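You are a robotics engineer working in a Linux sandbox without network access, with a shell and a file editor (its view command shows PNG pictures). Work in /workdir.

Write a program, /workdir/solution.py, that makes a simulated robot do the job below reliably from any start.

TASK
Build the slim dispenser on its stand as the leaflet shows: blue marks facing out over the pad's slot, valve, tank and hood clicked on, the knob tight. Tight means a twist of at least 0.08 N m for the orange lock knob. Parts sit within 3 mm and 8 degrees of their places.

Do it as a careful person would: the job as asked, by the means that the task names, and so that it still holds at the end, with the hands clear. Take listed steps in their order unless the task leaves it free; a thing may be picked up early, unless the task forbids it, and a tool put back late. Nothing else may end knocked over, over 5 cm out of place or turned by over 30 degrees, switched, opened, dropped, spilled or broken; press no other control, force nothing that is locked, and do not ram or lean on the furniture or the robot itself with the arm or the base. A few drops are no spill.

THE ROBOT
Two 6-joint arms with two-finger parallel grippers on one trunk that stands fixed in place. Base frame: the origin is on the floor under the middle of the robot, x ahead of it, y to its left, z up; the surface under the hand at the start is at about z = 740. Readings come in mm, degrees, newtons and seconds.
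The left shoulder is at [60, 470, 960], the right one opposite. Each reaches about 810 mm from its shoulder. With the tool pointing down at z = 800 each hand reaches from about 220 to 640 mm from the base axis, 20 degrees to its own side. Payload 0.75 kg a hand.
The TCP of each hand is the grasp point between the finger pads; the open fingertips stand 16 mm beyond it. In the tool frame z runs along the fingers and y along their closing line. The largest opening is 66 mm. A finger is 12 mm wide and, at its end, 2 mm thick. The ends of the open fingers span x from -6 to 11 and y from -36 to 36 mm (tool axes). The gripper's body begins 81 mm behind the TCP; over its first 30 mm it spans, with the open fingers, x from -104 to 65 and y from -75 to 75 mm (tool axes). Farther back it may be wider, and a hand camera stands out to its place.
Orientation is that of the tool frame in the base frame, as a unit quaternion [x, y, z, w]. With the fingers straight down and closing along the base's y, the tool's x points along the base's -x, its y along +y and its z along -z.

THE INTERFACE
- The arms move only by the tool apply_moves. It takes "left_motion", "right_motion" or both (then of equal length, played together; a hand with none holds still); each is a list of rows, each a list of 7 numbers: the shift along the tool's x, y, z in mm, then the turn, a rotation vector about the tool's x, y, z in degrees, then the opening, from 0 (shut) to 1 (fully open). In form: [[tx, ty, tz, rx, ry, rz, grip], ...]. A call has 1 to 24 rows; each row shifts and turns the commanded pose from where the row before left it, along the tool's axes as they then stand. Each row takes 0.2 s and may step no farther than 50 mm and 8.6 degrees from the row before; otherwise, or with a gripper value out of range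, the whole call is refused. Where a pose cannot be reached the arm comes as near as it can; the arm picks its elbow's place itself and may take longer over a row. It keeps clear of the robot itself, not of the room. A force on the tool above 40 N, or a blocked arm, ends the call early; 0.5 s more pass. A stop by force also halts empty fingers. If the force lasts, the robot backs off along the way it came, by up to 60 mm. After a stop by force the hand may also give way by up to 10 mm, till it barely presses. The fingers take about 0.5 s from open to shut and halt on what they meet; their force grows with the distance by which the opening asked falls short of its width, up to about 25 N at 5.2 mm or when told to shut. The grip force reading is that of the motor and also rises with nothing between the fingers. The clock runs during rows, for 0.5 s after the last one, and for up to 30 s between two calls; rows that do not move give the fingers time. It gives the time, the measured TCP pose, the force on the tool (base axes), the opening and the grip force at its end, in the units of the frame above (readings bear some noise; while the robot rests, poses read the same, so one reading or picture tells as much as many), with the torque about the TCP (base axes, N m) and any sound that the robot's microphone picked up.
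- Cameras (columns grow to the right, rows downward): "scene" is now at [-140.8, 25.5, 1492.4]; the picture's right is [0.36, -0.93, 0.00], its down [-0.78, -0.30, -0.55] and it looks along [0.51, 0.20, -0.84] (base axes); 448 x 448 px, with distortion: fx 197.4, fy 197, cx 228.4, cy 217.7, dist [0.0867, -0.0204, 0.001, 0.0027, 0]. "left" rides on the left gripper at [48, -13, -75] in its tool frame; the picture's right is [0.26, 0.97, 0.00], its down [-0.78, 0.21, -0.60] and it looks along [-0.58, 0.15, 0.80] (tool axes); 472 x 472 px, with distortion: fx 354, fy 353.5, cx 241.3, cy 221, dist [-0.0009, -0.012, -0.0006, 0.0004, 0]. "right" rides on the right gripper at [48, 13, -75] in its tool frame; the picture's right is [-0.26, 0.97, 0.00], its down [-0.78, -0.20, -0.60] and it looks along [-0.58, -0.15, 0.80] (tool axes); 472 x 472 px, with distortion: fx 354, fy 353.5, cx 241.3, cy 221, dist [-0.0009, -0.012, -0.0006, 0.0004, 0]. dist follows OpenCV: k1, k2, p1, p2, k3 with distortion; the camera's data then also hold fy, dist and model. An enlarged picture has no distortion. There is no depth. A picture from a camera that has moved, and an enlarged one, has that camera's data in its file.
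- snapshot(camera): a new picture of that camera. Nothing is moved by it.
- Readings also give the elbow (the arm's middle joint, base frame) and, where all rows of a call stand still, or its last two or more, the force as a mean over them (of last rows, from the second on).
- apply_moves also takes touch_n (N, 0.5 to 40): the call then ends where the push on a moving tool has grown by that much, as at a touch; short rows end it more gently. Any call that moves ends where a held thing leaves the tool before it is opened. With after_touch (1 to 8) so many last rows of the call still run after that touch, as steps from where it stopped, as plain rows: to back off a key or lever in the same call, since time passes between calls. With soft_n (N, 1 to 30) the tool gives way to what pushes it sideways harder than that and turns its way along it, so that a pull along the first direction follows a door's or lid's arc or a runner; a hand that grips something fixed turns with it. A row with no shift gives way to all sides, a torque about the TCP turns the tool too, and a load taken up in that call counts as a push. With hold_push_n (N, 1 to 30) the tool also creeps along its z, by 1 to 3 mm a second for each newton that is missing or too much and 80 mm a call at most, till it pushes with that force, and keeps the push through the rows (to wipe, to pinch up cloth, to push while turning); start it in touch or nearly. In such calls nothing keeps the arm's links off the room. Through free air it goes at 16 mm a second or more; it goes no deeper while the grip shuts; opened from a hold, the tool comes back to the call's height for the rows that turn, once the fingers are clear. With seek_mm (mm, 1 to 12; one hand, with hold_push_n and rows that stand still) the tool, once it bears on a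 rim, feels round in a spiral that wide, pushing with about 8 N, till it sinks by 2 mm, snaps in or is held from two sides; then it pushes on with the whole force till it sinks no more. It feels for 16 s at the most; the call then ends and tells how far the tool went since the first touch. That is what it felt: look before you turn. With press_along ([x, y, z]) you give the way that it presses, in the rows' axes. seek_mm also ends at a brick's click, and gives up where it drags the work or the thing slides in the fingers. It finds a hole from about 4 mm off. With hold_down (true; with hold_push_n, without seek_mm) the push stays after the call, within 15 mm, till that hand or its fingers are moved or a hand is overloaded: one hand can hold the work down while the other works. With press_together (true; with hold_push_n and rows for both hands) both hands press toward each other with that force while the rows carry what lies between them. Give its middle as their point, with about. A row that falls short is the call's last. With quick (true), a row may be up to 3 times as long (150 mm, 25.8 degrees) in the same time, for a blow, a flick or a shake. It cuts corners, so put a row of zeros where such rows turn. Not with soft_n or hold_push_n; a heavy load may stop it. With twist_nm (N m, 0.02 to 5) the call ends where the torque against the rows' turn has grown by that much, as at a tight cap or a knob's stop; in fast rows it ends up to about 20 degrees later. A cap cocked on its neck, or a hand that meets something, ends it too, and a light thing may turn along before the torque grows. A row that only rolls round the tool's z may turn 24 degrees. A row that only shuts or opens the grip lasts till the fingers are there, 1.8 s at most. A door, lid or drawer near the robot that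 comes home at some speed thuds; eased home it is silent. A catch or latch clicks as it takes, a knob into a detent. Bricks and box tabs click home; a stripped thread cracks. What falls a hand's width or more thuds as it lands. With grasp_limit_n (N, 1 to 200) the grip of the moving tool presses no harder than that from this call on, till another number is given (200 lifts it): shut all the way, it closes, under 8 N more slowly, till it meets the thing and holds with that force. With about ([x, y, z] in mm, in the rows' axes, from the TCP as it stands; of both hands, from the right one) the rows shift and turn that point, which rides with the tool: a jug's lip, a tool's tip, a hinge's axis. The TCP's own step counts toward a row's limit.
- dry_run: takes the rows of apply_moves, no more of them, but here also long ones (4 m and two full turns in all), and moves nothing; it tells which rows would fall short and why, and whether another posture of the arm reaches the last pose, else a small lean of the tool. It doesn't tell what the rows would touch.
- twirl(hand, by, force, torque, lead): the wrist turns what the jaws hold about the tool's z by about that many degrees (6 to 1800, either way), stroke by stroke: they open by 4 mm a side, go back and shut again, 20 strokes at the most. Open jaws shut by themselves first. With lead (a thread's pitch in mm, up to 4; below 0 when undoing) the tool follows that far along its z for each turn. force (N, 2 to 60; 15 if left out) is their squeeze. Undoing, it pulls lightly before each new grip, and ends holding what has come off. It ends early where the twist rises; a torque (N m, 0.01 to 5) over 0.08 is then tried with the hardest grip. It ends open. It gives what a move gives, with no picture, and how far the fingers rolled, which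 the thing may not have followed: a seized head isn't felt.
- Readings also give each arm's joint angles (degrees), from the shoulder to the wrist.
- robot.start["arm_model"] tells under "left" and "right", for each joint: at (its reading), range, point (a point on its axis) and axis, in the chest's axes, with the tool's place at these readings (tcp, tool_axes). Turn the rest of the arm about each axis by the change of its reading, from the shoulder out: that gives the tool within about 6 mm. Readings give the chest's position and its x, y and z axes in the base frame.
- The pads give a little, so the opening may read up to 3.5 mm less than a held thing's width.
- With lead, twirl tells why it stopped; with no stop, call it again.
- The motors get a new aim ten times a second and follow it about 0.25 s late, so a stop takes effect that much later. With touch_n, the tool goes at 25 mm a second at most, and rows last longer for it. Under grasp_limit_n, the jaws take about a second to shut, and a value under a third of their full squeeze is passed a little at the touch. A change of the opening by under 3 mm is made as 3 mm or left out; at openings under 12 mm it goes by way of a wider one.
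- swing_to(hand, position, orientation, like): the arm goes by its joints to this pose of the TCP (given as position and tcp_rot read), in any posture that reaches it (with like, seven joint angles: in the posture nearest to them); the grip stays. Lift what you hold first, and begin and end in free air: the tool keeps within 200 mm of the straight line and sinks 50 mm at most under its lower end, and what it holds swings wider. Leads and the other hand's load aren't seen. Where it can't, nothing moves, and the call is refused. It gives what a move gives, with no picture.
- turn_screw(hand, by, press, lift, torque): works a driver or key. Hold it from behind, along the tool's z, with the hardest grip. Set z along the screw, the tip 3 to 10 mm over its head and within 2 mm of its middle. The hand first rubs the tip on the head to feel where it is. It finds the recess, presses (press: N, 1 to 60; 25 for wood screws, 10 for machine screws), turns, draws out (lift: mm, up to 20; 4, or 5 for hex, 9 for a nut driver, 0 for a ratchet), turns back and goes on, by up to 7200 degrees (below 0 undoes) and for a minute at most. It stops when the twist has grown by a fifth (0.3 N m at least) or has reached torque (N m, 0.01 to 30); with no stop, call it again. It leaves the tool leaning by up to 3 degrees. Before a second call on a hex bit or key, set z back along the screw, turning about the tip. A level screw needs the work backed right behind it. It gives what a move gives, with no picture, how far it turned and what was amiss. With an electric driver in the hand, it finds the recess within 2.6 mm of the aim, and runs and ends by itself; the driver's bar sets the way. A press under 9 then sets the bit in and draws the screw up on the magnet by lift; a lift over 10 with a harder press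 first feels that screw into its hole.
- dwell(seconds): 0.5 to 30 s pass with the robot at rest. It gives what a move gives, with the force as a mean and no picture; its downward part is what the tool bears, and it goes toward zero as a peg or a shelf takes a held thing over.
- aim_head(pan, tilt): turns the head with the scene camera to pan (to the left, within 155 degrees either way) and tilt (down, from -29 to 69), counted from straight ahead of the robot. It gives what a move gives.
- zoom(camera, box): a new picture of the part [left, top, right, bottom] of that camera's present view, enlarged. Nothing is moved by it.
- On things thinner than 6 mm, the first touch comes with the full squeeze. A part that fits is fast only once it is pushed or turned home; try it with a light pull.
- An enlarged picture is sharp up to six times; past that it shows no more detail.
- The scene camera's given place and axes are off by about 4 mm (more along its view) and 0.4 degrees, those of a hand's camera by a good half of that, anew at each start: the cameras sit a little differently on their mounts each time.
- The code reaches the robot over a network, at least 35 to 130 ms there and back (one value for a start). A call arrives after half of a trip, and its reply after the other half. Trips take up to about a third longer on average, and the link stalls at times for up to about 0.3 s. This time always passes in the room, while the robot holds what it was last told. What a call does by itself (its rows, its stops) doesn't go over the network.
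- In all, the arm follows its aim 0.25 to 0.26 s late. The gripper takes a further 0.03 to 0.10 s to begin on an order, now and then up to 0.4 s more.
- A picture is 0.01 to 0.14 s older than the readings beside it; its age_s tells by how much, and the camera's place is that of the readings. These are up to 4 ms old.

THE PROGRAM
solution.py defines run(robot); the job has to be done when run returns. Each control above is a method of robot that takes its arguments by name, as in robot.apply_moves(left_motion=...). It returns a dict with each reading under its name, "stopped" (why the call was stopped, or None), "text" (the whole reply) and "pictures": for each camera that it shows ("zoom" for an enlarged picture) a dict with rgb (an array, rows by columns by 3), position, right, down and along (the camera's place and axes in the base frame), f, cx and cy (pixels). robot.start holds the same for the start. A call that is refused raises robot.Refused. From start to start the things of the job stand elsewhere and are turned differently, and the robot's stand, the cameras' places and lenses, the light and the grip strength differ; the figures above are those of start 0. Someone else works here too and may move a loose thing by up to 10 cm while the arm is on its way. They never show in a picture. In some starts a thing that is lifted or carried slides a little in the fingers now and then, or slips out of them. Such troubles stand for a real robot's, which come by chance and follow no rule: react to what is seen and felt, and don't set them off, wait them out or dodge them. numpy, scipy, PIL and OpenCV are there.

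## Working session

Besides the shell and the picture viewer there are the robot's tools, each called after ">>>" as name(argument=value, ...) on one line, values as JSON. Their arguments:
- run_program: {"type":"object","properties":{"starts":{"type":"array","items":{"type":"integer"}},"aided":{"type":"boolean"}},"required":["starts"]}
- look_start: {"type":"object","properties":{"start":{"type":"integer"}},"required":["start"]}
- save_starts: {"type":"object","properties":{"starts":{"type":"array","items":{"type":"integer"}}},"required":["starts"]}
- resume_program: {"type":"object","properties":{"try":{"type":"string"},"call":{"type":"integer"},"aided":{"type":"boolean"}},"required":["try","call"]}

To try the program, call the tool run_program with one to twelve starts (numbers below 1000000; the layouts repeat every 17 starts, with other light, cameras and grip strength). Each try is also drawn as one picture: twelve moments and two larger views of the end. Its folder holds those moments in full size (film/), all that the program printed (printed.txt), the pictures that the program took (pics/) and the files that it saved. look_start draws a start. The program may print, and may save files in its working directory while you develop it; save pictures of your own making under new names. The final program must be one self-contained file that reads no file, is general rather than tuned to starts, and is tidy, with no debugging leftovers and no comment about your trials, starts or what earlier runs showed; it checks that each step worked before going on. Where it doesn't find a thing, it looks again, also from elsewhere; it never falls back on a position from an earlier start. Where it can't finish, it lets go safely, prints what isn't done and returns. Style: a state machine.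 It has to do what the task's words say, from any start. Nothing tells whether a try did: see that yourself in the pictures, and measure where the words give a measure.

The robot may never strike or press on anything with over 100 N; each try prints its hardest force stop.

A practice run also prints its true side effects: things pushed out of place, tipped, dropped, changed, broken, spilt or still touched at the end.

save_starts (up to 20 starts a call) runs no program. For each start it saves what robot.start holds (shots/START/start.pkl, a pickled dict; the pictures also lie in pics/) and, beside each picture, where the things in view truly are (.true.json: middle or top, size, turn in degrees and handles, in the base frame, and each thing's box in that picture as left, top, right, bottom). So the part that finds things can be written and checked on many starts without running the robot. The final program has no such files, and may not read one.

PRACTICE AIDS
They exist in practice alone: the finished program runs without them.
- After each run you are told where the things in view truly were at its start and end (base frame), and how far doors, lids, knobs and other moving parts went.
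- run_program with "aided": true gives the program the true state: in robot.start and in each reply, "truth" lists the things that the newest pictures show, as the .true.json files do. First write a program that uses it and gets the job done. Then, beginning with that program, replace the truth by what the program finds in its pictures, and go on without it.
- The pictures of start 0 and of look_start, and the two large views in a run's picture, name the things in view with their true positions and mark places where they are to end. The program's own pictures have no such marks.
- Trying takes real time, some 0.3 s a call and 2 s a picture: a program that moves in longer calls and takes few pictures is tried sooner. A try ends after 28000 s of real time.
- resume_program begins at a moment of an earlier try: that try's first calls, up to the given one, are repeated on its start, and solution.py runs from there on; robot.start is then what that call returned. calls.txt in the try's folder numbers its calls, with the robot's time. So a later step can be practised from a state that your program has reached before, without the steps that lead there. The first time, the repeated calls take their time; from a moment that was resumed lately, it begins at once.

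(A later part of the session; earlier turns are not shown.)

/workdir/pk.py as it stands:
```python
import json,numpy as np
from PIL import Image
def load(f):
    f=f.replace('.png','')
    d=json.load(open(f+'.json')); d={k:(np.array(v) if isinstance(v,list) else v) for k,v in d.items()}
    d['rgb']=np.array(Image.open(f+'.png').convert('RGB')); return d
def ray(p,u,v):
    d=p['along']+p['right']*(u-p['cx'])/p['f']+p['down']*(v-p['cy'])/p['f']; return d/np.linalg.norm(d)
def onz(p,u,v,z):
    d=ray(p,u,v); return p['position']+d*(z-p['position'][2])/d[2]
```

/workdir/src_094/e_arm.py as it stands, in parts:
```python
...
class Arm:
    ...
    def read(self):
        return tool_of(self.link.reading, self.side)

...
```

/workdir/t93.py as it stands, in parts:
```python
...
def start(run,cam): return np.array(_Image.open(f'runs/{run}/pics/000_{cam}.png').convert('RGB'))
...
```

```bash
cd /workdir && cat x7.py && cat mk.sh && ls -la solution*.py && diff <(cat src/*.py) solution_094.py
```

```text
from pk import load as _load
class _Proxy:
    def __init__(s, r, start): s._r, s.start = r, start
    def __getattr__(s, n): return getattr(s._r, n)
def run(robot):
    s209 = robot.start['t'] < 400
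    start = dict(_load('/workdir/shots/%d/start.pkl' % (209 if s209 else 204)))
    robot = _Counting(_Proxy(robot, start)); b = _B[0] = Builder(robot); w = b.world; b.now = ''
    b.link.call('dwell', seconds=1)
    for h in w.hands: h.arm.aim = h.arm.read; h.arm.grip = min(h.arm.width / WIDEST, 1); h.drifted_at = h.arm.read
    for h in w.hands: w.park(h)
    b.wake(); b.view = w.panorama(); w.seek_fixtures(b.view)
    done = 3 if s209 else 5
    for k in list(PARTS)[:done]: w.things[k].put(w.seat(w.things[k]), spread(.4, .3), w.stand); w.things[k].sure = 1.0; b.showings[k] = 0.7
    b.todo = b.todo[done:]; b.link.catches = 1 if s209 else 2
    if s209: b.part = w.things['tank']; b.part.lose(raised(w.seat(b.part), 80)); b.setbacks = 1
    b.wake = b.survey
    try: until(b, 'plan', 'pad' if s209 else 'hood')
    except Exception as e: log(_tb.format_exc()); print('EXC', repr(e)[:200])
    print(b.todo, b.link.catches, *_SB, sep=' | '); _flush()
#!/bin/bash
# mk.sh [extra files]: builds solution.py with the development hook
cat src/*.py hook.py "$@" > solution.py && python -m py_compile solution.py
-rw-r--r-- 1 agent agent 156306 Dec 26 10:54 solution.py
-rw-r--r-- 1 agent agent 140930 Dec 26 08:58 solution_089.py
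-rw-r--r-- 1 agent agent 143079 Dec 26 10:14 solution_094.py
348c348
<     [lathe([(0, 0), (13, 0), (15.1, 3), (15.1, 27.6), (20.3, 27.6), (20.3, 37), (12.9, 37), (12.9, 3), (0, 3)], 'yellow')],
---
>     [lathe([(0, 0), (13, 0), (15.1, 2), (15.1, 26.2), (20.3, 26.2), (20.3, 37), (12.9, 37), (12.9, 3), (0, 3)], 'yellow')],
439,440c439,440
<     yellow=((32, 60), (0.65, 2), (0.15, 2)), straw=((45, 62), (0.4, 2), (0.6, 2)), wood=((28, 47), (0.22, 0.66), (0.3, 2)))
< GLARED = dict(dark='sheen', orange='peach', yellow='straw')     # what upper sides turn into under a lamp
---
>     yellow=((32, 60), (0.65, 2), (0.15, 2)), wood=((28, 47), (0.22, 0.66), (0.3, 2)))
> GLARED = dict(dark='sheen', orange='peach')             # what flat tops turn into under a lamp
2191,2193c2191,2192
<         A stray tank or hood may hide those under it, so it is found before they are judged."""
<         listed = self.todo
<         for part in [self.world.things[name] for name in reversed(PARTS) if name not in listed]:
---
>         A stray part may hide those under it, so it is found before they are judged."""
>         for part in [self.world.things[name] for name in reversed(PARTS) if name not in self.todo]:
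2200,2203c2199
<                 if part.kind in (TANK, HOOD):
<                     break
<         if self.todo != listed:
<             return self.take_stock if self.locate() else self.scout
---
>                 return self.take_stock if self.locate() else self.scout
```

```bash
cd /workdir && python - <<'E'
s=open('x7.py').read()
s=s.replace("from pk import load as _load","import pickle as _pk2\n_load = lambda f: _pk2.load(open(f,'rb'))")
open('x7.py','w').write(s)
E
cat pk.py; python - <<'E'
import pickle
d=pickle.load(open('/workdir/shots/209/start.pkl','rb')); print(type(d), list(d)[:8])
E
./mk.sh x7.py
```

```text
import json,numpy as np
from PIL import Image
def load(f):
    f=f.replace('.png','')
    d=json.load(open(f+'.json')); d={k:(np.array(v) if isinstance(v,list) else v) for k,v in d.items()}
    d['rgb']=np.array(Image.open(f+'.png').convert('RGB')); return d
def ray(p,u,v):
    d=p['along']+p['right']*(u-p['cx'])/p['f']+p['down']*(v-p['cy'])/p['f']; return d/np.linalg.norm(d)
def onz(p,u,v,z):
    d=ray(p,u,v); return p['position']+d*(z-p['position'][2])/d[2]
<class 'dict'> ['stopped', 'text', 't', 'left_position', 'left_tcp_rot', 'left_wrist_force', 'left_moment', 'left_grip_width']
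```

>>> resume_program(try="094_start209", call=232, aided=true)

```text
start 209: the program ran to its end; ended at 1256 s after 366 calls; force stops 0; side effects: none; picture: runs/097_start209/film.png
truly, at the start (base frame, mm): white nozzle middle [510.0, -242.0, 760.0], turned 144.0 degrees; blue pump middle [425.0, -200.0, 784.0], turned -90.0 degrees; grey push pad middle [535.0, -155.0, 775.0], turned -90.0 degrees; yellow strainer middle [701.0, 288.0, 758.0], turned 122.0 degrees; red valve middle [425.0, -250.0, 776.0], turned -90.0 degrees; dispenser tank body middle [387.0, 56.0, 768.0], turned -179.0 degrees; tank hood middle [405.0, 367.0, 757.0], turned 54.0 degrees; orange lock knob middle [513.0, 100.0, 747.0], turned 19.0 degrees
truly, at the end (base frame, mm): blue pump middle [520.0, -11.0, 812.0], turned -156.0 degrees; grey push pad middle [535.0, -155.0, 775.0], turned -90.0 degrees; yellow strainer middle [701.0, 288.0, 758.0], turned 122.0 degrees; red valve middle [520.0, -11.0, 832.0], turned -130.0 degrees; dispenser tank body middle [407.0, 78.0, 768.0], turned -149.0 degrees; tank hood middle [405.0, 367.0, 757.0], turned 54.0 degrees; chrome push cap middle [540.0, 640.0, 861.0], turned -90.0 degrees; blue cartridge middle [500.0, 470.0, 772.0], turned -90.0 degrees
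truly, parts that move: light switch rocker turns from -7 (shut) to 7 (open) degrees: 7 at the start, 7 to 7 on the way, 7 at the end
Not fitted: nozzle, pump, valve, tank, pad, strainer, hood, knob; the nozzle is nowhere to be seen.
['nozzle', 'pump', 'valve', 'tank', 'pad', 'strainer', 'hood', 'knob'] | 1 | scout:the tank is nowhere to be seen | scout:the tank is nowhere to be seen | scout:the tank is nowhere to be seen | scout:the nozzle is nowhere to be seen | scout:the nozzle is nowhere to be seen | scout:the nozzle is nowhere to be seen | scout:the nozzle is nowhere to be seen | approach:the nozzle is not where it was | scout:the nozzle is nowhere to be seen
```

```bash
cd /workdir && ls runs/097_start209 | head -30 && cat st.sh && ./st.sh 097_start209 | cut -c1-200 | head -80
```

```text
calls.txt
ck
film
film.png
log.txt
pics
printed.txt
solution.py
v001.jpg
v002.jpg
v003.jpg
v004.jpg
v005.jpg
v006.jpg
v007.jpg
v008.jpg
v009.jpg
v010.jpg
v011.jpg
v012.jpg
v013.jpg
v014.jpg
v015.jpg
v016.jpg
v017.jpg
v018.jpg
v019.jpg
v020.jpg
v021.jpg
v022.jpg
#!/bin/bash
# st.sh run: the sequence of states in one line
for r in runs/$1*; do echo -n "$r: "; grep "^\(APPROACH\|ALIGN\|SET_DOWN\|SETBACK\|SCOUT\|RECOVER\|Trace\)\|FLIPPED" $r/log.txt | sed 's/ cpu.*//; s/aside.*/aside/; s/APPROACH/A/; s/ALIGN [a-z]*/=>/; s/SET_DOWN [a-z]*/v/; s/left/L/; s/right/R/; s/ seat//' | cut -c1-70 | tr '\n' ';'; echo; done
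runs/097_start209: SCOUT;SETBACK the tank is nowhere to be seen;RECOVER;SCOUT;SETBACK the tank is nowhere to be seen;RECOVER;SCOUT;SETBACK the tank is nowhere to be seen;RECOVER;SCOUT;A tank L 59 20 1
```

View /workdir/runs/097_start209/film.png

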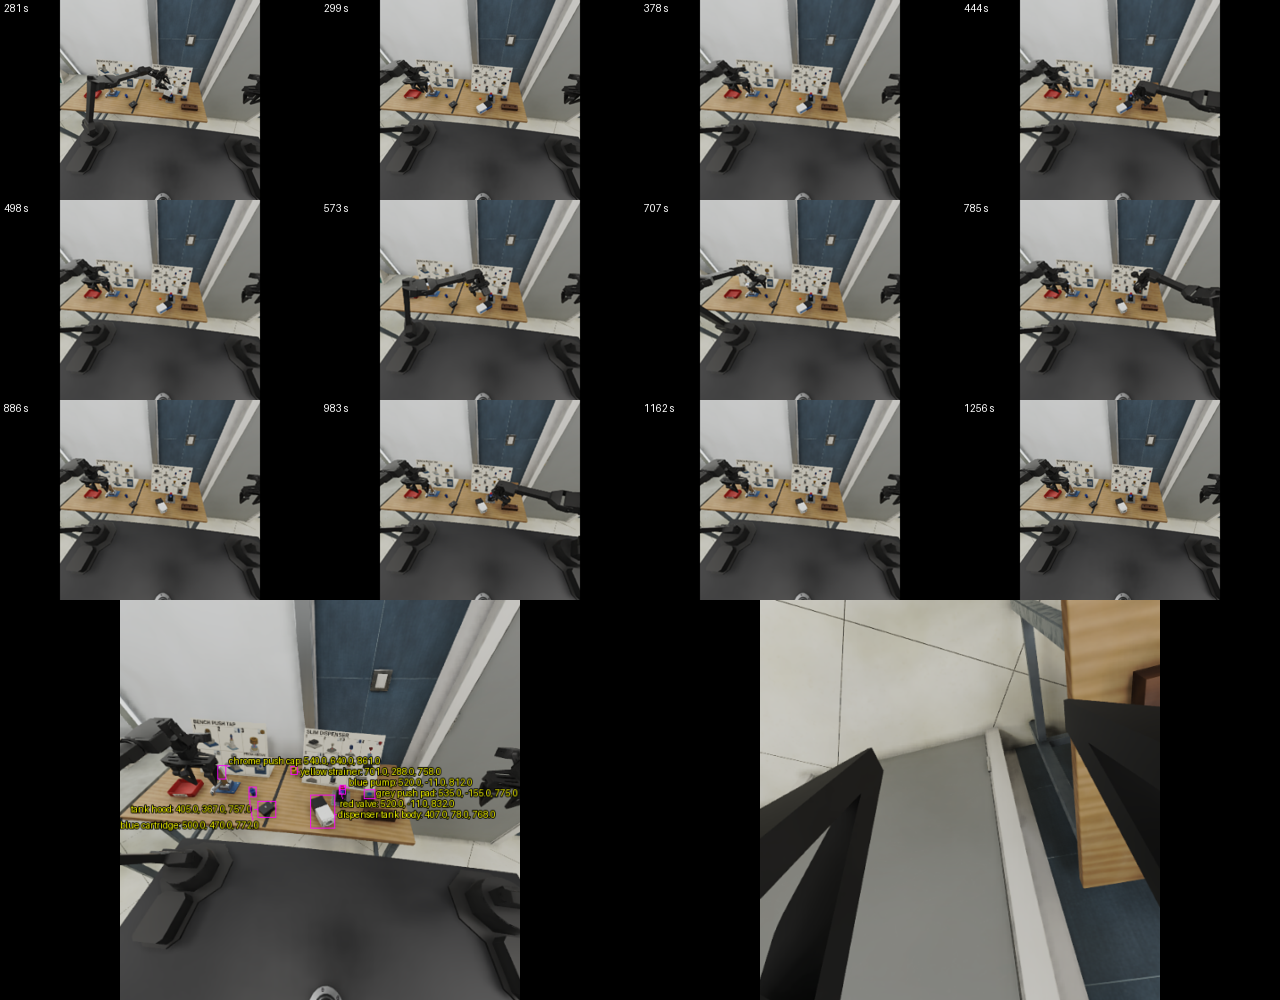

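```bash
cd /workdir && grep -n "^[A-Z_]\{4,\}" runs/097_start209/log.txt | cut -c1-150 | head -120; sed -n '/def take_stock/,/def plan/p' src/k_build.py
```

```text
2:WAKE cpu1 #2
14:SURVEY cpu9 #18
17:SCOUT cpu41 #24
40:SETBACK the tank is nowhere to be seen
41:RECOVER cpu56 #42
42:SURVEY cpu56 #42
45:SCOUT cpu83 #48
83:SETBACK the tank is nowhere to be seen
84:RECOVER cpu112 #78
85:SURVEY cpu112 #78
88:SCOUT cpu141 #84
111:SETBACK the tank is nowhere to be seen
112:RECOVER cpu155 #102
113:SURVEY cpu155 #102
116:SCOUT cpu183 #108
149:PLAN cpu232 #134
150:APPROACH tank left 59 20 15.3 aside[-15.3 159.9  27.5] cpu238 #134
154:GRASP cpu239 #137
166:LIFT cpu240 #146
171:CARRY cpu241 #149
185:SET_DOWN tank left 60.0 18 8.1 aside[-44.8 124.   27.5] cpu248 #158
192:RELEASE tank [131.7 -10.5 140. ] 1 cpu248 #164
195:SURVEY cpu248 #166
217:SCOUT cpu261 #173
269:SETBACK the nozzle is nowhere to be seen
270:RECOVER cpu324 #215
271:SURVEY cpu324 #215
281:SCOUT cpu329 #221
300:SETBACK the nozzle is nowhere to be seen
301:RECOVER cpu342 #236
302:SURVEY cpu342 #236
312:SCOUT cpu348 #242
358:SETBACK the nozzle is nowhere to be seen
359:RECOVER cpu391 #279
360:SURVEY cpu391 #279
370:SCOUT cpu398 #285
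389:SETBACK the nozzle is nowhere to be seen
390:RECOVER cpu411 #300
391:SURVEY cpu411 #300
401:SCOUT cpu418 #306
427:PLAN cpu436 #333
428:APPROACH nozzle left 24 29 3.2 seat cpu436 #333
439:SETBACK the nozzle is not where it was
440:RECOVER cpu437 #338
441:SURVEY cpu437 #338
452:SCOUT cpu451 #345
471:SETBACK the nozzle is nowhere to be seen
472:RECOVER cpu477 #360
473:SURVEY cpu477 #360
    def take_stock(self):
        """Puts the parts that are no longer on their seats back on the list, going by how well each first showed there.
        A stray tank or hood may hide those under it, so it is found before they are judged."""
        listed = self.todo
        for part in [self.world.things[name] for name in reversed(PARTS) if name not in listed]:
            seen = self.world.observe(self.view, part)
            if seen is not None:
                first = self.showings.setdefault(part.name, part.scores[self.view.frame])
                part.found = seen or part.scores[self.view.frame] >= 0.6 * first
            if not part.found:
                self.part, self.todo = part, [name for name in PARTS if name in self.todo + [part.name]]
                if part.kind in (TANK, HOOD):
                    break
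        if self.todo != listed:
            return self.take_stock if self.locate() else self.scout
        if not self.todo and self.rechecks < 2:
            self.recheck()
        return self.plan if self.todo else None

    def recheck(self):
        """Puts back on the list what the last steps may have upset: the loose pad, and the catches under the knob."""
        pad, self.rechecks = self.world.things['pad'], self.rechecks + 1
        pad.loosen(spread(0.1, 3.0), pad.pose[:3, 3])
        self.world.observe(self.view, pad)
        self.todo = ['pad'] * int(self.leans(pad) or self.world.astray(pad) > 2) + ['knob'] * (not self.latched())

    def leans(self, part):
        """Whether a part leans toward the front of the stand."""
        return angle(part.pose[:3, 2], self.world.stand.pose[:3, 0]) > 91.5

    def scout(self):
        """Looks for the next part with the hands' cameras: where it was last seen, on its seat and all over the bench."""
        world = self.world
        due = world.things[self.todo[0]]
        last = [due.middle] if due.found else [due.middle * (1, 1, 0) + UP * TABLE] * (due is self.part)
        bench = [(x, y, TABLE) for x, y in ((380, -170), (350, 60), (380, 300), (620, 320), (560, 110), (590, -150))]
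        for place in last + [apply(world.seat(due), due.shape.middle)] * world.stand.found + bench:
            hand = world.hands[int(place[1] < 0)]
            T = vantage(world, hand, np.array([place]), ((0, 12), (-20, -8))[self.setbacks % 2], (330, 400))
            if T is None:
                continue
            hand.arm.set_opening(WIDEST)
            world.travel(hand, T)
            world.scan(hand, due, due is self.part)
            world.park(hand)
            if due.found:
                self.view = world.panorama()
                return self.take_stock
        raise Setback('the %s is nowhere to be seen' % due.name)

    def plan(self):
```

```bash
cd /workdir && sed -n 1,16p runs/097_start209/log.txt | cut -c1-220; echo ...; sed -n 149,222p runs/097_start209/log.txt | cut -c1-220; sed -n '/def survey/,/def take_stock/p' src/k_build.py
```

```text
  t290 l19 at[ 294.5  465.8 1047.6] lag[-4.1  5.6  3.3  2.   0.9  0.9] F[1.6 0.2 1.2] w58.0    heard: thud 
WAKE cpu1 #2
  t291 l1 at[ 292.8  466.2 1047.2] lag[-2.4  5.2  3.7  1.9  0.7  0.6] F[ 1.3 -0.6  0.5] w61.0    
   TRUE  body(391, 47, 768, 90, -172) hood(405, 367, 757, 0, 54) knob(513, 100, 747, 0, 19)
      fingers s=0.92 p=1.00 v=0.89 d=[-2.  -2.8  2.2 -0.1  0.3  0. ]
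  t293 l1 at[ 292.8  466.4 1047. ] lag[-2.4  5.   3.9  1.8  0.8  0.4] F[2.1 0.1 0.9] w23.9    
      fingers s=0.93 p=1.00 v=0.88 d=[-0.1 -0.1  0.3  0.1  0.1  0.2]
  t295 r1 at[ 290.1 -465.4 1049.9] lag[ 0.   0.1 -0.1  0.   0.   0. ] F[ 0.3  0.5 -1. ] w60.4    
      fingers s=0.81 p=1.00 v=0.91 d=[ 1.1  1.7 -1.   0.1 -0.1  0.1]
  t297 r1 at[ 290.1 -465.4 1050. ] lag[ 0.   0.1 -0.2  0.   0.1  0. ] F[-0.2  0.3 -0.3] w24.5    
      fingers s=0.90 p=1.00 v=0.86 d=[-0.   0.1  0.1  0.  -0.1 -0.1]
   TRUE  valve(520, -11, 832, 0)
      seek stand False (np.float32(0.43), array([523. , -14.1, 766. ]), array([ 0., -0.,  1.]))
SURVEY cpu9 #18
      seek stand False (np.float32(0.42), array([522.8, -14.1, 766. ]), array([ 0., -0.,  1.]))
      seek tank False None
...
PLAN cpu232 #134
APPROACH tank left 59 20 15.3 aside[-15.3 159.9  27.5] cpu238 #134
  t720 l1 at[ 286.6  479.8 1050. ] lag[1.1 4.9 7.  1.7 0.7 0.5] F[ 1.8 -1.2  0. ] w65.9    
  t723 l14 at[321.9 120.9 867.8] lag[-0.8  3.6 -1.5  0.2  0.6 -0.1] F[-1.4  1.5  0. ] w65.9    
      32 True tank s=0.46 p=1.00 v=1.00 d=[ 8.6 -1.8 -2.1 -0.6  0.6 -0.5]  seat[-79.   -3.8  -9.2] [-86.1 -31.2  31.2]
GRASP cpu239 #137
  t726 l5 at[332.1 114.2 822.1] lag[ 3.9  6.3 -2.1  0.4  0.5  0.2] F[-2.2  2.1 -0.4] w65.9    
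      33 True tank s=0.85 p=0.99 v=1.00 d=[ 0.8 -2.8 -1.9  1.5 -1.   0. ]  seat[-78.4  -3.8  -9.2] [-86.  -31.4  31.4]
  t728 l6 at[339.7 108.4 801.5] lag[ 3.3  5.2 -2.4  0.5  0.5  0.4] F[-1.2  2.   0.4] w65.9    
      34 True tank s=0.84 p=0.98 v=1.00 d=[ 0.5  0.1 -0.4  0.4 -0.3 -0.1]  seat[-78.5  -3.9  -9.2] [-86.  -31.5  31.4]
  t730 l3 at[344.1 103.6 792.1] lag[-1.9  3.5 -3.   0.5  0.5 -0. ] F[-0.5  2.7  0.5] w65.9    
   TRUE  body(392, 47, 768, 90, 163)
      35 True tank s=0.83 p=0.99 v=0.99 d=[ 0.5 -0.2 -0.2  0.2 -0.1 -0.4]  seat[-78.6  -3.7  -9.2] [-86.  -31.5  31.5]
  t731 l2 at[342.5 102.  789.2] lag[-1.8  3.7 -4.   0.4  0.4 -0. ] F[-0.6  1.5  1.4] w65.9    
  t733 l1 at[343.2 101.5 789.3] lag[-2.5  4.2 -4.1  0.6  0.7 -0.3] F[-1.   3.6  1.7] w58.5  {'grasp_limit_n': 200}  
   TRUE  body(393, 46, 768, 90, 159)
      36 True tank s=0.84 p=0.98 v=0.95 d=[ 1.7 -0.6  0.3 -0.  -0.2  0.5]  seat[-76.5  -3.8  -8.6] [-86.  -32.1  31.7] inhand[0.2 0.1 1. ] [0.1 0.  0.2]
LIFT cpu240 #146
  t735 l5 at[341.  105.7 816.3] lag[ 2.  -1.3 10.4 -0.6 -0.3 -0.3] F[-0.5  0.6 -3.2] w58.5    
  t736 l5 at[338.3 108.7 837.7] lag[ 2.2 -0.1 11.  -0.6 -0.4 -0.1] F[-0.1 -0.2 -3.7] w58.5    
   TRUE  body(386, 53, 814, 88, -58)
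      37 True tank s=0.81 p=0.99 v=0.95 d=[ 0.1 -0.1  0.3 -0.2 -0.2  0. ]  seat[-83.6   2.3  34.6] [-84.2 -31.6  31.9] inhand[0.1 0.1 1. ] [ 0.1 -0.2  0.2]
CARRY cpu241 #149
  t744 l5 at[334.7  98.4 881.9] lag[ 0.4 -2.   8.9 -0.8 -0.1 -0.1] F[ 0.   0.2 -3. ] w58.5    
   TRUE  body(396, 70, 850, 83, -20)
      38 True tank s=0.81 p=0.96 v=0.95 d=[-0.1 -0.1 -0.1 -0.   0.1 -0.1]  seat[-52.5  45.7  63.1] [-73.2 -48.3  54.2] inhand[ 0.1  0.  -0. ] [0.1 0.1 0.1]
  t746 l5 at[323.8  89.3 931.7] lag[2.2 1.1 0.5 0.1 0.5 0.2] F[-1.7  3.3 -1.5] w58.5    
   TRUE  body(389, 97, 898, 84, -11)
      39 True tank s=0.82 p=0.96 v=0.95 d=[ 0.   0.2 -0.1  0.1  0.   0.2]  at[397.7  93.  896. ] inhand[ 0.  -0.1  0. ] [-0.   0.1 -0.1]
  t748 l5 at[323.6  84.8 966.1] lag[ 5.   2.5 -1.   0.2  0.1  0.7] F[-1.7  3.1 -1.3] w58.5    
   TRUE  body(381, 123, 936, 89, 21)
      40 True tank s=0.78 p=0.92 v=0.95 d=[ 0.1  0.  -0.1 -0.1 -0.  -0. ]  at[390.2 119.5 934.6] inhand[-0.  -0.   0.1] [ 0.   0.2 -0.1]
  t751 l7 at[349.4  40.8 830.8] lag[ 5.7  3.1 -0.4  0.1  0.3  0.5] F[-2.5  3.9  0.2] w58.5    
   TRUE  body(408, 80, 802, 89, 8)
      41 True tank s=0.81 p=0.95 v=0.95 d=[ 0.  -0.1  0.  -0.   0.  -0.1]  at[417.3  78.3 799.4] inhand[-0.  -0.   0.1] [0.1 0.2 0. ]
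  t753 l4 at[351.1  37.3 813.1] lag[-2.6  4.1 -4.3  0.8  0.5 -0.3] F[ 0.1  0.  -0.4] w58.5    
SET_DOWN tank left 60.0 18 8.1 aside[-44.8 124.   27.5] cpu248 #158
  t754 l2 at[349.3  35.5 810.3] lag[-4.1  6.3 -6.5  1.2  0.9 -0.4] F[ 0.6 -0.4  0.3] w58.5    
  t755 l2 at[348.2  37.8 805.8] lag[-4.5  6.1 -6.9  1.1  0.7 -0.4] F[ 1.2 -0.7 -0.6] w58.5    
  t756 l2 at[348.3  37.7 799.3] lag[-4.8  5.8 -5.4  1.1  0.7 -0.2] F[ 0.5 -0.6  0.3] w58.5    
  t756 l1 at[348.1  37.7 798.1] lag[-5.1  5.7 -5.7  1.   0.7 -0.3] F[0.2 0.1 0.4] w58.5    
  t757 l1 at[348.4  37.5 797.2] lag[-4.8  6.1 -6.3  1.   0.8 -0.2] F[ 0.2 -0.1  1.1] w58.5    
  t758 l1 at[348.4  37.3 796.7] lag[-4.8  6.3 -7.3  1.2  0.9 -0.2] F[ 1.4 -1.4  1.4] w58.5    
RELEASE tank [131.7 -10.5 140. ] 1 cpu248 #164
  t759 l1 at[347.8  37.7 795.1] lag[-4.2  5.9 -5.7  0.9  0.9 -0.2] F[0.2 1.1 0.7] w65.9    
  t761 l7 at[331.   28.6 851.4] lag[-1.2 -1.4 11.4 -1.1  0.4  0. ] F[-0.5  1.  -1.9] w65.9    
SURVEY cpu248 #166
  t766 l20 at[ 283.   475.7 1047.6] lag[-1.3  3.1  4.7  1.6  1.   0.1] F[ 2.1 -1.   0. ] w65.9    
   TRUE  body(407, 78, 768, 90, -149)
      seek rack True (0.59, array([ 430. , -200.2,  757.2]), array([-0.,  0.,  1.]))
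      seek holder True (0.87, array([ 540.3, -155.2,  750.3]), array([ 0., -0.,  1.]))
      42 True tank s=0.83 p=1.00 v=1.00 d=[-2.5  2.7 -0.6  0.5  0.1  0.8]  at[414.2  76.9 764.7]
      42 True pad s=0.93 p=1.00 v=0.81 d=[ 0.4 -0.1 -0.   0.3 -0.1  0.1]  at[ 540.8 -156.4  775.6]
      seek hood True (0.84, array([410.3, 365.9, 757. ]), array([0., 0., 1.]))
      seek strainer True (0.86, array([709. , 288.8, 758.5]), array([ 0., -0.,  1.]))
      seek knob False (0.0, array([512.1,  93.5, 747. ]), array([0., 0., 1.]))
      42 False valve s=0.09 p=0.12 v=1.00 d=[-0.6  0.2 -0.3 -0.1 -0.3  0. ]  at[ 430.6 -150.5  775.5]
      42 False pump s=0.07 p=0.00 v=0.90 d=[-0.7  0.  -0.7 -0.1 -0.5  0. ]  at[ 430.5 -200.5  784. ]
      42 False nozzle s=0.29 p=0.29 v=0.81 d=[-0.1  0.1  0.  -0.  -0.1 -0. ]  seat[0. 0. 0.] [0. 0. 0.]
      42 True tank s=0.84 p=1.00 v=1.00 d=[-0.   0.   0.1  0.  -0.  -0. ]  at[414.7  77.9 765.2]
      42 True hood s=0.86 p=1.00 v=1.00 d=[ 0.7  0.5 -1.1 -0.2  0.2  0.1]  at[412.3 368.3 757. ]
      42 True pad s=0.92 p=1.00 v=0.81 d=[ 0.1 -0.  -0.1  0.2  0.  -0. ]  at[ 542.  -155.3  775.6]
      42 True strainer s=0.86 p=1.00 v=1.00 d=[ 0.4 -0.  -0.4  0.   0.1  0.5]  at[710.7 289.9 758.5]
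      seek nozzle False (np.float64(0.41), array([852.3, 263.1, 749. ]), array([-0.1, -1. ,  0.3]))
      seek pump False (np.float64(0.22), array([581.2, -12.4, 758. ]), array([ 0.,  0., -1.]))
      seek knob False (0.0, array([523.8, 101.3, 747. ]), array([0., 0., 1.]))
      seek valve True (np.float32(0.6), array([617.9, -13. , 749.1]), array([-0.7, -0. ,  0.7]))
      seek nozzle False None
SCOUT cpu261 #173
  t780 r1 at[ 292.1 -469.  1052.3] lag[ 1.4  1.1 -0.5 -0.2  0.2  0.3] F[-0.1  0.2 -0.3] w65.9    
  t784 r16 at[443.3 -70.6 960.1] lag[ 2.1  5.1  0.8  1.2 -0.3 -0. ] F[-3.2 -3.3 -0.9] w65.9    
      43 True stand s=0.58 p=0.82 v=1.00 d=[-3.7  3.5 -0.6  1.7  0.4 -2.3] 
      seek nozzle False (0.55, array([477.6,  10.2, 749. ]), array([0.1, 1. , 0.3]))
      seek nozzle False None
    def survey(self):
        for hand in self.world.hands:
            self.world.park(hand)
        self.view = self.world.panorama()
        if self.setbacks >= PATIENCE:
            return None
        return self.scout if self.todo and not self.locate() else self.take_stock

    def locate(self):
        """Finds the parts on the list in the head's view. Tells whether that leaves no doubt about the next one."""
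        world = self.world
        due = world.things[self.todo[0]]
        world.search(self.view, self.todo, due if due is self.part else None)
        if self.vain > 1:
            due.found, self.vain = False, 0
        elif due is self.part and (self.setbacks or not due.found) and world.rummage(self.view, due):
            return False
        return due.found

    def take_stock(self):
```

```bash
cd /workdir && sed -n 14,48p runs/097_start209/log.txt | cut -c1-200; echo ...; sed -n 113,149p runs/097_start209/log.txt | cut -c1-200; sed -n 225,236p runs/094_start209/calls.txt | cut -c1-160
```

```text
SURVEY cpu9 #18
      seek stand False (np.float32(0.42), array([522.8, -14.1, 766. ]), array([ 0., -0.,  1.]))
      seek tank False None
SCOUT cpu41 #24
  t336 l1 at[ 290.5  467.3 1045.8] lag[-0.1  4.1  5.1  1.8  0.6  0.2] F[-0.2  1.1  0. ] w65.9    
  t342 l24 at[107.   36.9 996.1] lag[ 1.5 -0.9  4.8  0.2  1.  -0.4] F[ 0.1  2.6 -0.8] w65.9    
  t343 l3 at[ 24.2  11.5 977.3] lag[ 1.1  0.3  7.9  0.1  1.5 -0.3] F[ 0.4  2.7 -0.3] w65.9    
      seek stand False None
      seek tank False None
  t351 l24 at[ 309.   418.9 1053.3] lag[-0.1  7.   5.9  1.1  0.8  1. ] F[ 2.2 -0.6  1.2] w65.9    
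  t353 l3 at[ 287.4  463.2 1051.3] lag[-0.4  6.4  6.5  1.4  0.7  0.9] F[2.2 0.1 1.8] w65.9    
  t354 r1 at[ 290.7 -465.1 1050.8] lag[-0.6 -0.2 -1.  -0.1  0.3  0. ] F[1. 1. 1.] w65.9    
  t357 r12 at[ 380.4 -147.4  978.8] lag[-1.4  4.3 -0.4  1.2 -0.  -0.3] F[-1.7 -2.2 -1.3] w65.9    
      seek stand False (np.float64(0.13), array([496.9, -47.4, 766. ]), array([-0.,  0.,  1.]))
      seek tank False None
  t363 r12 at[ 291.8 -472.  1053.6] lag[-2.2  2.3 -2.5 -0.3  0.5  0.5] F[ 1.5 -0.3  1.9] w65.9    
  t364 l1 at[ 285.9  463.5 1050.3] lag[1.1 6.1 7.5 1.6 0.4 0.6] F[ 1.2  0.1 -0.2] w65.9    
  t369 l21 at[363.2  81.8 991. ] lag[ 2.8  5.8 -1.3  0.7  0.7 -0.5] F[-2.7  4.  -1. ] w65.9    
      seek stand False (np.float64(0.38), array([537. ,  -1.1, 766. ]), array([ 0., -0.,  1.]))
      seek tank False None
  t378 l21 at[ 286.3  466.9 1046.3] lag[1.1 6.9 5.7 1.5 0.9 1. ] F[ 2.3 -0.9  1. ] w65.9    
  t379 l1 at[ 285.4  467.4 1046. ] lag[2.  6.4 6.  1.7 0.9 0.7] F[1.4 0.6 1.3] w65.9    
  t382 l15 at[372.1 325.6 986.3] lag[ 4.5  3.   2.9  1.   0.3 -0.8] F[-2.   0.8  0.1] w65.9    
      seek stand False (np.float32(0.45), array([518.3,  33. , 766. ]), array([-0., -0.,  1.]))
      seek tank False None
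  t390 l15 at[ 292.8  469.4 1050.5] lag[-1.   5.9  5.1  1.5  0.8  1. ] F[ 2.6 -0.6  1.2] w65.9    
SETBACK the tank is nowhere to be seen
RECOVER cpu56 #42
SURVEY cpu56 #42
      seek stand False (np.float32(0.43), array([522.8, -14.1, 766. ]), array([ 0., -0.,  1.]))
      seek tank False None
SCOUT cpu83 #48
  t419 l1 at[ 290.4  470.  1049.4] lag[1.4 5.3 6.2 1.7 0.4 0.7] F[ 0.1  0.7 -0.3] w65.9    
  t425 l24 at[177.1  37.  981. ] lag[ 1.2  0.9  2.4  0.1  1.1 -0.5] F[-1.2  3.2 -1. ] w65.9    
  t426 l3 at[110.2   0.6 959.3] lag[-0.3  1.4  3.7  0.   1.3 -0.3] F[-1.7  4.7 -1.4] w65.9    
...
SURVEY cpu155 #102
      seek stand False (np.float32(0.41), array([521.9, -14.1, 766. ]), array([0., 0., 1.]))
      seek tank False None
SCOUT cpu183 #108
  t623 l1 at[ 289.2  469.3 1049.3] lag[1.3 6.2 5.4 1.7 0.3 0.4] F[0.4 0.1 0.1] w65.9    
  t629 l24 at[ 169.    74.3 1014.6] lag[ 0.6  0.1  1.3  0.1  1.2 -0.4] F[-0.2  3.4 -1.2] w65.9    
  t631 l5 at[113.5   1.7 959.3] lag[-2.   0.2  3.1 -0.1  1.3 -0.5] F[-0.1  3.1 -0.4] w65.9    
      seek stand False None
      seek tank False None
  t642 l24 at[ 313.5  390.3 1053.9] lag[3.  7.  3.4 1.4 0.7 0.7] F[ 3.3 -0.1  1.4] w65.9    
  t644 l5 at[ 287.3  463.  1050.2] lag[1.8 7.2 4.9 1.8 0.8 0.9] F[ 2.2 -0.9  1. ] w65.9    
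  t644 r1 at[ 291.9 -472.8 1053.1] lag[ 2.5  4.4 -2.3 -0.   0.2  0.2] F[ 0.6  0.2 -0.2] w65.9    
  t648 r16 at[318.9 -86.  956.7] lag[ 0.3  7.5  1.4  1.2  0.  -0.2] F[-1.3 -3.3 -0.8] w65.9    
      seek stand False (np.float64(0.17), array([ 574.8, -160.2,  766. ]), array([-0., -0.,  1.]))
      seek tank False None
  t655 r16 at[ 294.5 -468.  1052.7] lag[-1.   0.1 -0.9  0.2  0.4  0.4] F[1.5 0.3 1.4] w65.9    
  t656 l1 at[ 286.   463.9 1049.9] lag[3.1 6.3 5.2 1.7 0.7 0.4] F[ 1.1 -0.3  1.7] w65.9    
  t660 l15 at[355.2 164.4 962.5] lag[ 3.   1.3  0.6  0.2  0.3 -0.2] F[-1.9  2.2 -0.2] w65.9    
      seek stand True (np.float64(0.51), array([516.5,  12.7, 766. ]), array([-0., -0.,  1.]))
      seek rack False (np.float32(0.33), array([ 413.2, -124.4,  757.2]), array([ 0., -0.,  1.]))
      seek holder False (np.float64(0.44), array([ 516. , -102.7,  750.3]), array([-0., -0.,  1.]))
      seek tank False (0.46, array([391.8,  71.3, 768.1]), array([-0.6,  0.8, -0. ]))
      seek tank False None
  t685 l15 at[ 290.7  468.7 1049.8] lag[-0.2  6.9  4.8  1.7  0.6  0.8] F[ 2.6 -0.5  1.8] w65.9    
  t686 l1 at[ 289.7  469.4 1049.6] lag[0.8 6.2 5.  1.5 0.6 0.6] F[2.1 0.2 0.5] w65.9    
  t690 l16 at[387.2 405.3 961.4] lag[ 4.   4.1  3.6  1.4  0.2 -0.6] F[-2.2  1.  -0.4] w65.9    
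      28 True stand s=0.65 p=0.98 v=0.94 d=[-12.7  -3.9 -35.3   4.5   1.8   0. ] 
      seek rack False (np.float32(0.11), array([405.1,  86.7, 757.2]), array([ 0., -0.,  1.]))
      seek holder False (np.float32(0.28), array([544.9,  48.9, 750.3]), array([0., 0., 1.]))
      seek tank True (0.8, array([387.5,  52.5, 767.9]), array([-0.6,  0.8,  0. ]))
      seek tank False None
      30 True tank s=0.85 p=1.00 v=1.00 d=[-0.7 -4.5 -4.4 -0.1 -0.2  0.5]  seat[-80.3  -2.2  -9.2] [-85.8 -32.   31.9]
  t711 l16 at[ 287.8  478.8 1050.8] lag[-0.1  5.9  6.2  1.6  0.8  0.8] F[ 1.4 -1.5  1.4] w65.9    
      31 True valve s=0.87 p=0.95 v=1.00 d=[10.2 -4.7  5.2 -0.2 -0.4  0.2]  seat[ 0. -0.  0.] [ 0.  0. -0.]
      31 True pump s=0.72 p=0.98 v=0.68 d=[-0.4  0.1  0.2  0.1 -0.2 -0.1]  seat[-0.  0. -0.] [ 0. -0. -0.]
      31 None nozzle  seat[0. 0. 0.] [0. 0. 0.]
PLAN cpu232 #134
225 275.2 s zoom
226 277.2 s apply_moves
227 277.3 s zoom
228 279.2 s apply_moves
229 279.4 s zoom
230 281.3 s apply_moves
231 281.4 s zoom
232 283.8 s apply_moves
233 285.4 s dwell
234 291.1 s apply_moves
235 292.4 s apply_moves
236 292.5 s zoom
```

```bash
cd /workdir && grep -n "    def \|^class \|^def " src/h_world.py && sed -n '/    def search/,/    def scan/p' src/h_world.py
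```

```text
14:class World:
15:    def __init__(self, robot):
23:    def other(self, hand):
26:    def known(self, without=()):
29:    def seat(self, part):
32:    def astray(self, part):
36:    def blockers(self, lens_frame, without=()):
42:    def doubt(self, thing, camera):
46:    def match(self, view, frame, shape, blockers, doubt, guesses=(), possible=lambda T: True):
61:        def evidence(fit):
68:    def rematch(self, view, hand, blockers, fit):
83:    def observe(self, view, thing):
106:    def moved_along(self, view, thing, blockers, fit):
112:    def check_way(self, view, thing, blockers, fit):
119:    def check_ends(self, view, thing, blockers, fit):
130:    def check_mark(self, view, thing, blockers):
143:    def look(self, lens, things, focus=None):
158:    def orient(self, hand, without):
167:    def gauge(self, hand):
184:    def panorama(self, pan=6):
195:    def inset(self, places):
206:    def adopt(self, view, thing, fit, cover, shape=None):
216:    def seek(self, view, thing, kind=None):
218:        def vacant(places):
228:    def landing(self, points, ray, steps, room, without):
233:    def rummage(self, view, part):
253:    def seek_fixtures(self, view):
272:    def seek_at(self, view, part, fixture, place):
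284:    def credible(self, lens, part):
292:    def scan(self, hand, part, fallen):
306:    def search(self, view, names, due=None):
322:    def spare(self, points, without=(), needs=0.0):
332:    def clearance(self, hand, q, width, without=(), load=np.zeros((0, 3)), other_at=None):
346:    def room(self, hand):
350:    def route(self, hand, goal):
355:        def passable(a, b, room, leeway):
364:        def over(q):
371:        def length(postures):
388:    def travel(self, hand, T, check=None):
394:    def park(self, hand):
    def search(self, view, names, due=None):
        """Checks these parts in a view and searches it for those that are not where they were. The one that is due
        may also be on its seat, and one that is kept in a rack may still be there, either way round."""
        self.seek_fixtures(view)
        parts = sorted((self.things[name] for name in names), key=lambda part: -part.shape.radius)
        for part in parts:
            part.found = part.found and self.observe(view, part) is not False
        for part in parts:
            places = [(self.stand, part.kind.seat)] * (part is due) + [
                (self.things[name], spin(z=yaw) @ stored[part.name])
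                for name, stored in STORED.items() if part.name in stored and self.things[name].found for yaw in (0, 180)]
            if self.stand.found and not part.found and not any(self.seek_at(view, part, *place) for place in places):
                self.seek(view, part)

    # ----------------------------------------------------------------------- keeping clear

    def spare(self, points, without=(), needs=0.0):
        """The room that each point has to spare from the things on the bench, counted up to 50 mm."""
        flat = points.reshape(-1, 3)
        least = np.full(len(flat), 50.0) + needs
        for thing in self.known(without):
            near = np.nonzero(np.linalg.norm(flat - thing.middle, axis=1) < thing.shape.radius + least + 5)[0]
            for solid in thing.kind.solids if len(near) else ():
                least[near] = np.minimum(least[near], solid.distance(thing.pose, flat[near]))
        return (least - needs).reshape(points.shape[:-1])

    def clearance(self, hand, q, width, without=(), load=np.zeros((0, 3)), other_at=None):
        """Room to spare round an arm in a posture, with a load given as points in the tool's frame."""
        T = hand.at(q)
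        points, needs = gripper_points(width)
        centres, radii = hand.spheres(q)
        points, needs = np.r_[apply(T, np.r_[points, load]), centres[5:12]], np.r_[needs, np.zeros(len(load)), radii[5:12]]
        spare = min(self.spare(points, without, needs).min(), (points[:, 2] - needs).min() - TABLE)
        other = self.other(hand)
        far_centres, far_radii = other.spheres(other.q if other_at is None else other_at)
        apart = (np.linalg.norm(centres[:, None] - far_centres, axis=2) - radii[:, None] - far_radii).min() - 15
        base = apply(T, gripper_points(width)[0]) - hand.chain.shoulder
        own = np.hypot(np.hypot(base[:, 0], base[:, 1]), np.maximum(base[:, 2], 0)).min() - 125
        return min(spare, apart, own, (TRUNK.distance(np.eye(4), points) - needs).min())

    def room(self, hand):
        """Room to spare round an arm and its load where they are."""
        return self.clearance(hand, hand.q, hand.width, [hand.held], hand.load())

    def route(self, hand, goal):
        """Postures that lead to the goal, by the shortest of the ways with ample room, or else with less."""
        start, without, load = hand.q, [hand.held], hand.load()
        ends = [(hand.at(q)[:3, 3], self.clearance(hand, q, hand.width, without, load)) for q in (start, goal)]

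        def passable(a, b, room, leeway):
            shares = np.linspace(0, 1, 2 * len(hand.arm.sweep(a, b, 50.0)) + 1)[1:]
            for share in sorted(shares, key=lambda s: s * 7 % 1):
                q = a + share * (b - a)
                wanted = min([room] + [spare - leeway + 0.15 * np.linalg.norm(hand.at(q)[:3, 3] - at) for at, spare in ends])
                if self.clearance(hand, q, hand.width, without, load) < wanted:
                    return False
            return True

        def over(q):
            T = hand.at(q)
            inward = unit((hand.chain.shoulder - T[:3, 3]) * (1, 1, 0))
            lifted = [hand.posture(pose(inward * back + UP * up) @ T)
                      for up in (40, 90, 150, 230, 300) for back in (0, 0.4 * up, up)]
            return [q] + [p for p in lifted + [hand.posture(backed(T, 60))] if p is not None]

        def length(postures):
            return sum(np.abs((b - a) * (1, 1.5, 1, 0.2, 0.3, 0.1)).sum() for a, b in zip(postures, postures[1:]))

        ways = sorted(([start, a, *via, b, goal] for a in over(start) for b in over(goal) for via in ([], [hand.home])), key=length)
        for room, leeway in ((18, 1.5), (10, 3), (4, 6)):
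            legs = {}
            for way in ways:
                pairs = [(a, b) for a, b in zip(way, way[1:]) if a is not b]
                for a, b in sorted(pairs, key=lambda pair: (legs.get((id(pair[0]), id(pair[1])), True), length(pair))):
                    if (id(a), id(b)) not in legs:
                        legs[id(a), id(b)] = passable(a, b, room, leeway)
                    if not legs[id(a), id(b)]:
                        break
                else:
                    return [b for _, b in pairs]
        raise Setback('no clear way for the %s arm' % hand.side)

    def travel(self, hand, T, check=None):
        goal = hand.posture(T)
        if goal is None:
            raise Setback('a pose lies out of reach')
        hand.swing(self.route(hand, goal), check)

    def park(self, hand):
        if np.abs(hand.q - hand.home).max() > 8:
            hand.swing(self.route(hand, hand.home))
```

```bash
cd /workdir && ls runs/097_start209/ck | head -5; grep -n "ck" hook.py | head; sed -n 206,271p src/h_world.py; sed -n 232,246p runs/094_start209/calls.txt; ls shots/209 shots/209/pics
```

```text
0018_survey_tank.pkl
0024_scout_tank.pkl
0042_recover_tank.pkl
0042_survey_tank.pkl
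0048_scout_tank.pkl
4:import time as _time, os as _os, traceback as _tb
20:def _m(self, view, frame, shape, blockers, *doubt):
21:    T0 = frame.pose; fit = _match(self, view, frame, shape, blockers, *doubt)
22:    view.items = getattr(view, 'items', []) + [(shape, fit.pose, blockers, fit.likeness)]
41:def _m3(self, view, frame, shape, blockers, *doubt):
42:    fit = _m2(self, view, frame, shape, blockers, *doubt)
43:    view.dots = getattr(view, 'dots', []) + [(Trace(view, shape, fit.pose, blockers, 5.0).uv, fit.likeness)]
68:        snd = [l for l in r['text'].split('\n') if l.startswith(('sound', 'heard')) or 'click' in l or 'thud' in l or 'crack' in l]
76:        if name not in ('wake', 'grasp', 'lift', 'click', 'release') and not (name == 'run_down' and len(self.heights) % 4): _save(self, name)
77:        log(name.upper(), *((m.part.name, m.hand.side, m.grip.width, round(angle((m.start @ m.grip.pose)[:3,2], -UP)), round(m.cost, 1), 'seat' if m.seats else 'shove' if len(m.path) else f'aside{m.goal[:3,3]}') if m and name in ('approach', 'align', 'set_down') else (self.part.name, np.array(self.offset()), self.link.catches) if name in ('run_down', 'press', 'verify', 'release', 'insert', 'click') else (np.array(self.offset()), self.drag, np.round(self.twists[-1:], 2).tolist()) if name == 'tighten' else ()), f'cpu{_time.process_time():.0f} #{_CALLS[0]}')
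    def adopt(self, view, thing, fit, cover, shape=None):
        """Starts a thing anew from a fit that a search gave."""
        if fit is None or merit(fit) < (FAINT if thing is self.stand else FOUND):
            return False
        thing.put(fit.pose, cover)
        thing.sure, thing.scores[view.frame] = 0.0, merit(fit)
        self.belief.absorb(thing, view, shape or thing.shape, fit)
        self.check_way(view, thing, self.blockers(view.frame, [thing]), fit)
        return True

    def seek(self, view, thing, kind=None):
        """Searches a view for a thing on the free parts of the table that it sees steeply enough, in its usual rest first."""
        def vacant(places):
            steep = view.eye[2] - places[..., 2] > 0.45 * np.linalg.norm(places - view.eye, axis=-1)
            return steep & (np.minimum(self.inset(places), self.spare(places)) > 0)

        kind, blockers = kind or thing.kind, self.blockers(view.frame, [thing])
        fits = hunt(view, kind, kind.rests[:kind.usual], vacant, blockers)[:1]
        if not fits or merit(fits[0]) < CLEAR:
            fits += hunt(view, kind, kind.rests[kind.usual:], vacant, blockers)[:1]
        return self.adopt(view, thing, max(fits, key=merit, default=None), lying_cover(20.0, 15.0), kind.shape)

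    def landing(self, points, ray, steps, room, without):
        """The step along a ray at which the points first come that near to the table or to a thing."""
        moved_on = points + steps[:, None, None] * ray
        return ray * steps[np.argmax(np.minimum(self.spare(moved_on, without), moved_on[..., 2] - TABLE).min(1) < room)]

    def rummage(self, view, part):
        """Searches for a part that has fallen: askew on its seat, or turned anyhow near its last known place, also
        on top of other things. Tells whether that gave a clearly better fit than the one there was."""
        kind, shape, without = part.kind, part.shape, [part, self.things['leaflet']]
        blockers, wanted = self.blockers(view.frame, [part]), max(part.found * part.scores.get(view.frame, 0), FOUND) + 0.1
        if wanted > 0.9:
            return False
        rays = [unit(spot - view.eye) for spot in blobs(view, kind.main, kind.size, TABLE, lambda places: True, (), 60)]
        places = [view.eye + self.landing(view.eye, ray, np.arange(100, 1500, 5.0), shape.radius / 2, without) for ray in rays]
        places = [p for p in places if np.linalg.norm((p - part.middle)[:2]) < 170 and not blocked(view.eye, p[None], blockers)[0]]
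        starts = [pose(self.landing(apply(T, kind.surface), unit(place - view.eye), np.arange(-80, 120, 2.0), -3, without)) @ T
                  for place in places[:5] for T in tumbled(view, kind, place)]
        askew = [changed(shape, self.seat(part) @ spin(z=z), np.array([0, 0, 8, x, y, 0]))
                 for x, y, z in product((-24, -8, 8, 24), (-24, -8, 8, 24), kind.yaws(15))]
        starts += likeliest(view, shape, askew, 25, 30)
        fits = [Fit(view, shape, T, spread(6.0, 10.0), blockers=blockers, reaches=(9, 6, 4, 3, 2, 2)) for T in starts]
        fits = [fit for fit in fits if merit(fit) > wanted]
        best = max(fits, key=lambda fit: merit(fit) * breadth(view, shape, fit.pose) ** 0.5, default=None)
        return self.adopt(view, part, best, spread(8.0, 8.0))

    def seek_fixtures(self, view):
        if self.outline is None:
            self.outline = table_outline(view)
        if not self.stand.found:
            if not self.seek(view, self.stand):
                return
            self.things['neighbour'].put(self.stand.pose, spread(0, 0), self.stand)
        leaflet = self.things['leaflet']
        if not leaflet.found:
            starts = [self.stand.pose @ shift(200) @ spin(z=yaw) for yaw in range(-15, 16, 5)]
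            fit = best_placed(view, leaflet.shape, starts, 130, self.blockers(view.frame), (20, 12, 7, 4, 2))
            if fit and fit.score > 0.3:
                leaflet.put(fit.pose, spread(0, 0), self.stand)
        for name, stored in STORED.items():
            fixture = self.things[name]
            if not fixture.found and self.seek(view, fixture, loaded(name)):
                for part, T in stored.items():
                    self.things[part].put(fixture.pose @ T, spread(0.5, 1.0), fixture)

232 283.8 s apply_moves
233 285.4 s dwell
234 291.1 s apply_moves
235 292.4 s apply_moves
236 292.5 s zoom
237 292.7 s zoom
238 292.9 s zoom
239 293.0 s zoom
240 293.1 s zoom
241 293.3 s zoom
242 324.3 s apply_moves
243 328.1 s apply_moves
244 328.2 s zoom
245 328.7 s zoom
246 329.1 s zoom
shots/209:
pics
start.pkl

shots/209/pics:
000_left.json
000_left.png
000_left.true.json
000_right.json
000_right.png
000_right.true.json
000_scene.json
000_scene.png
000_scene.true.json
```

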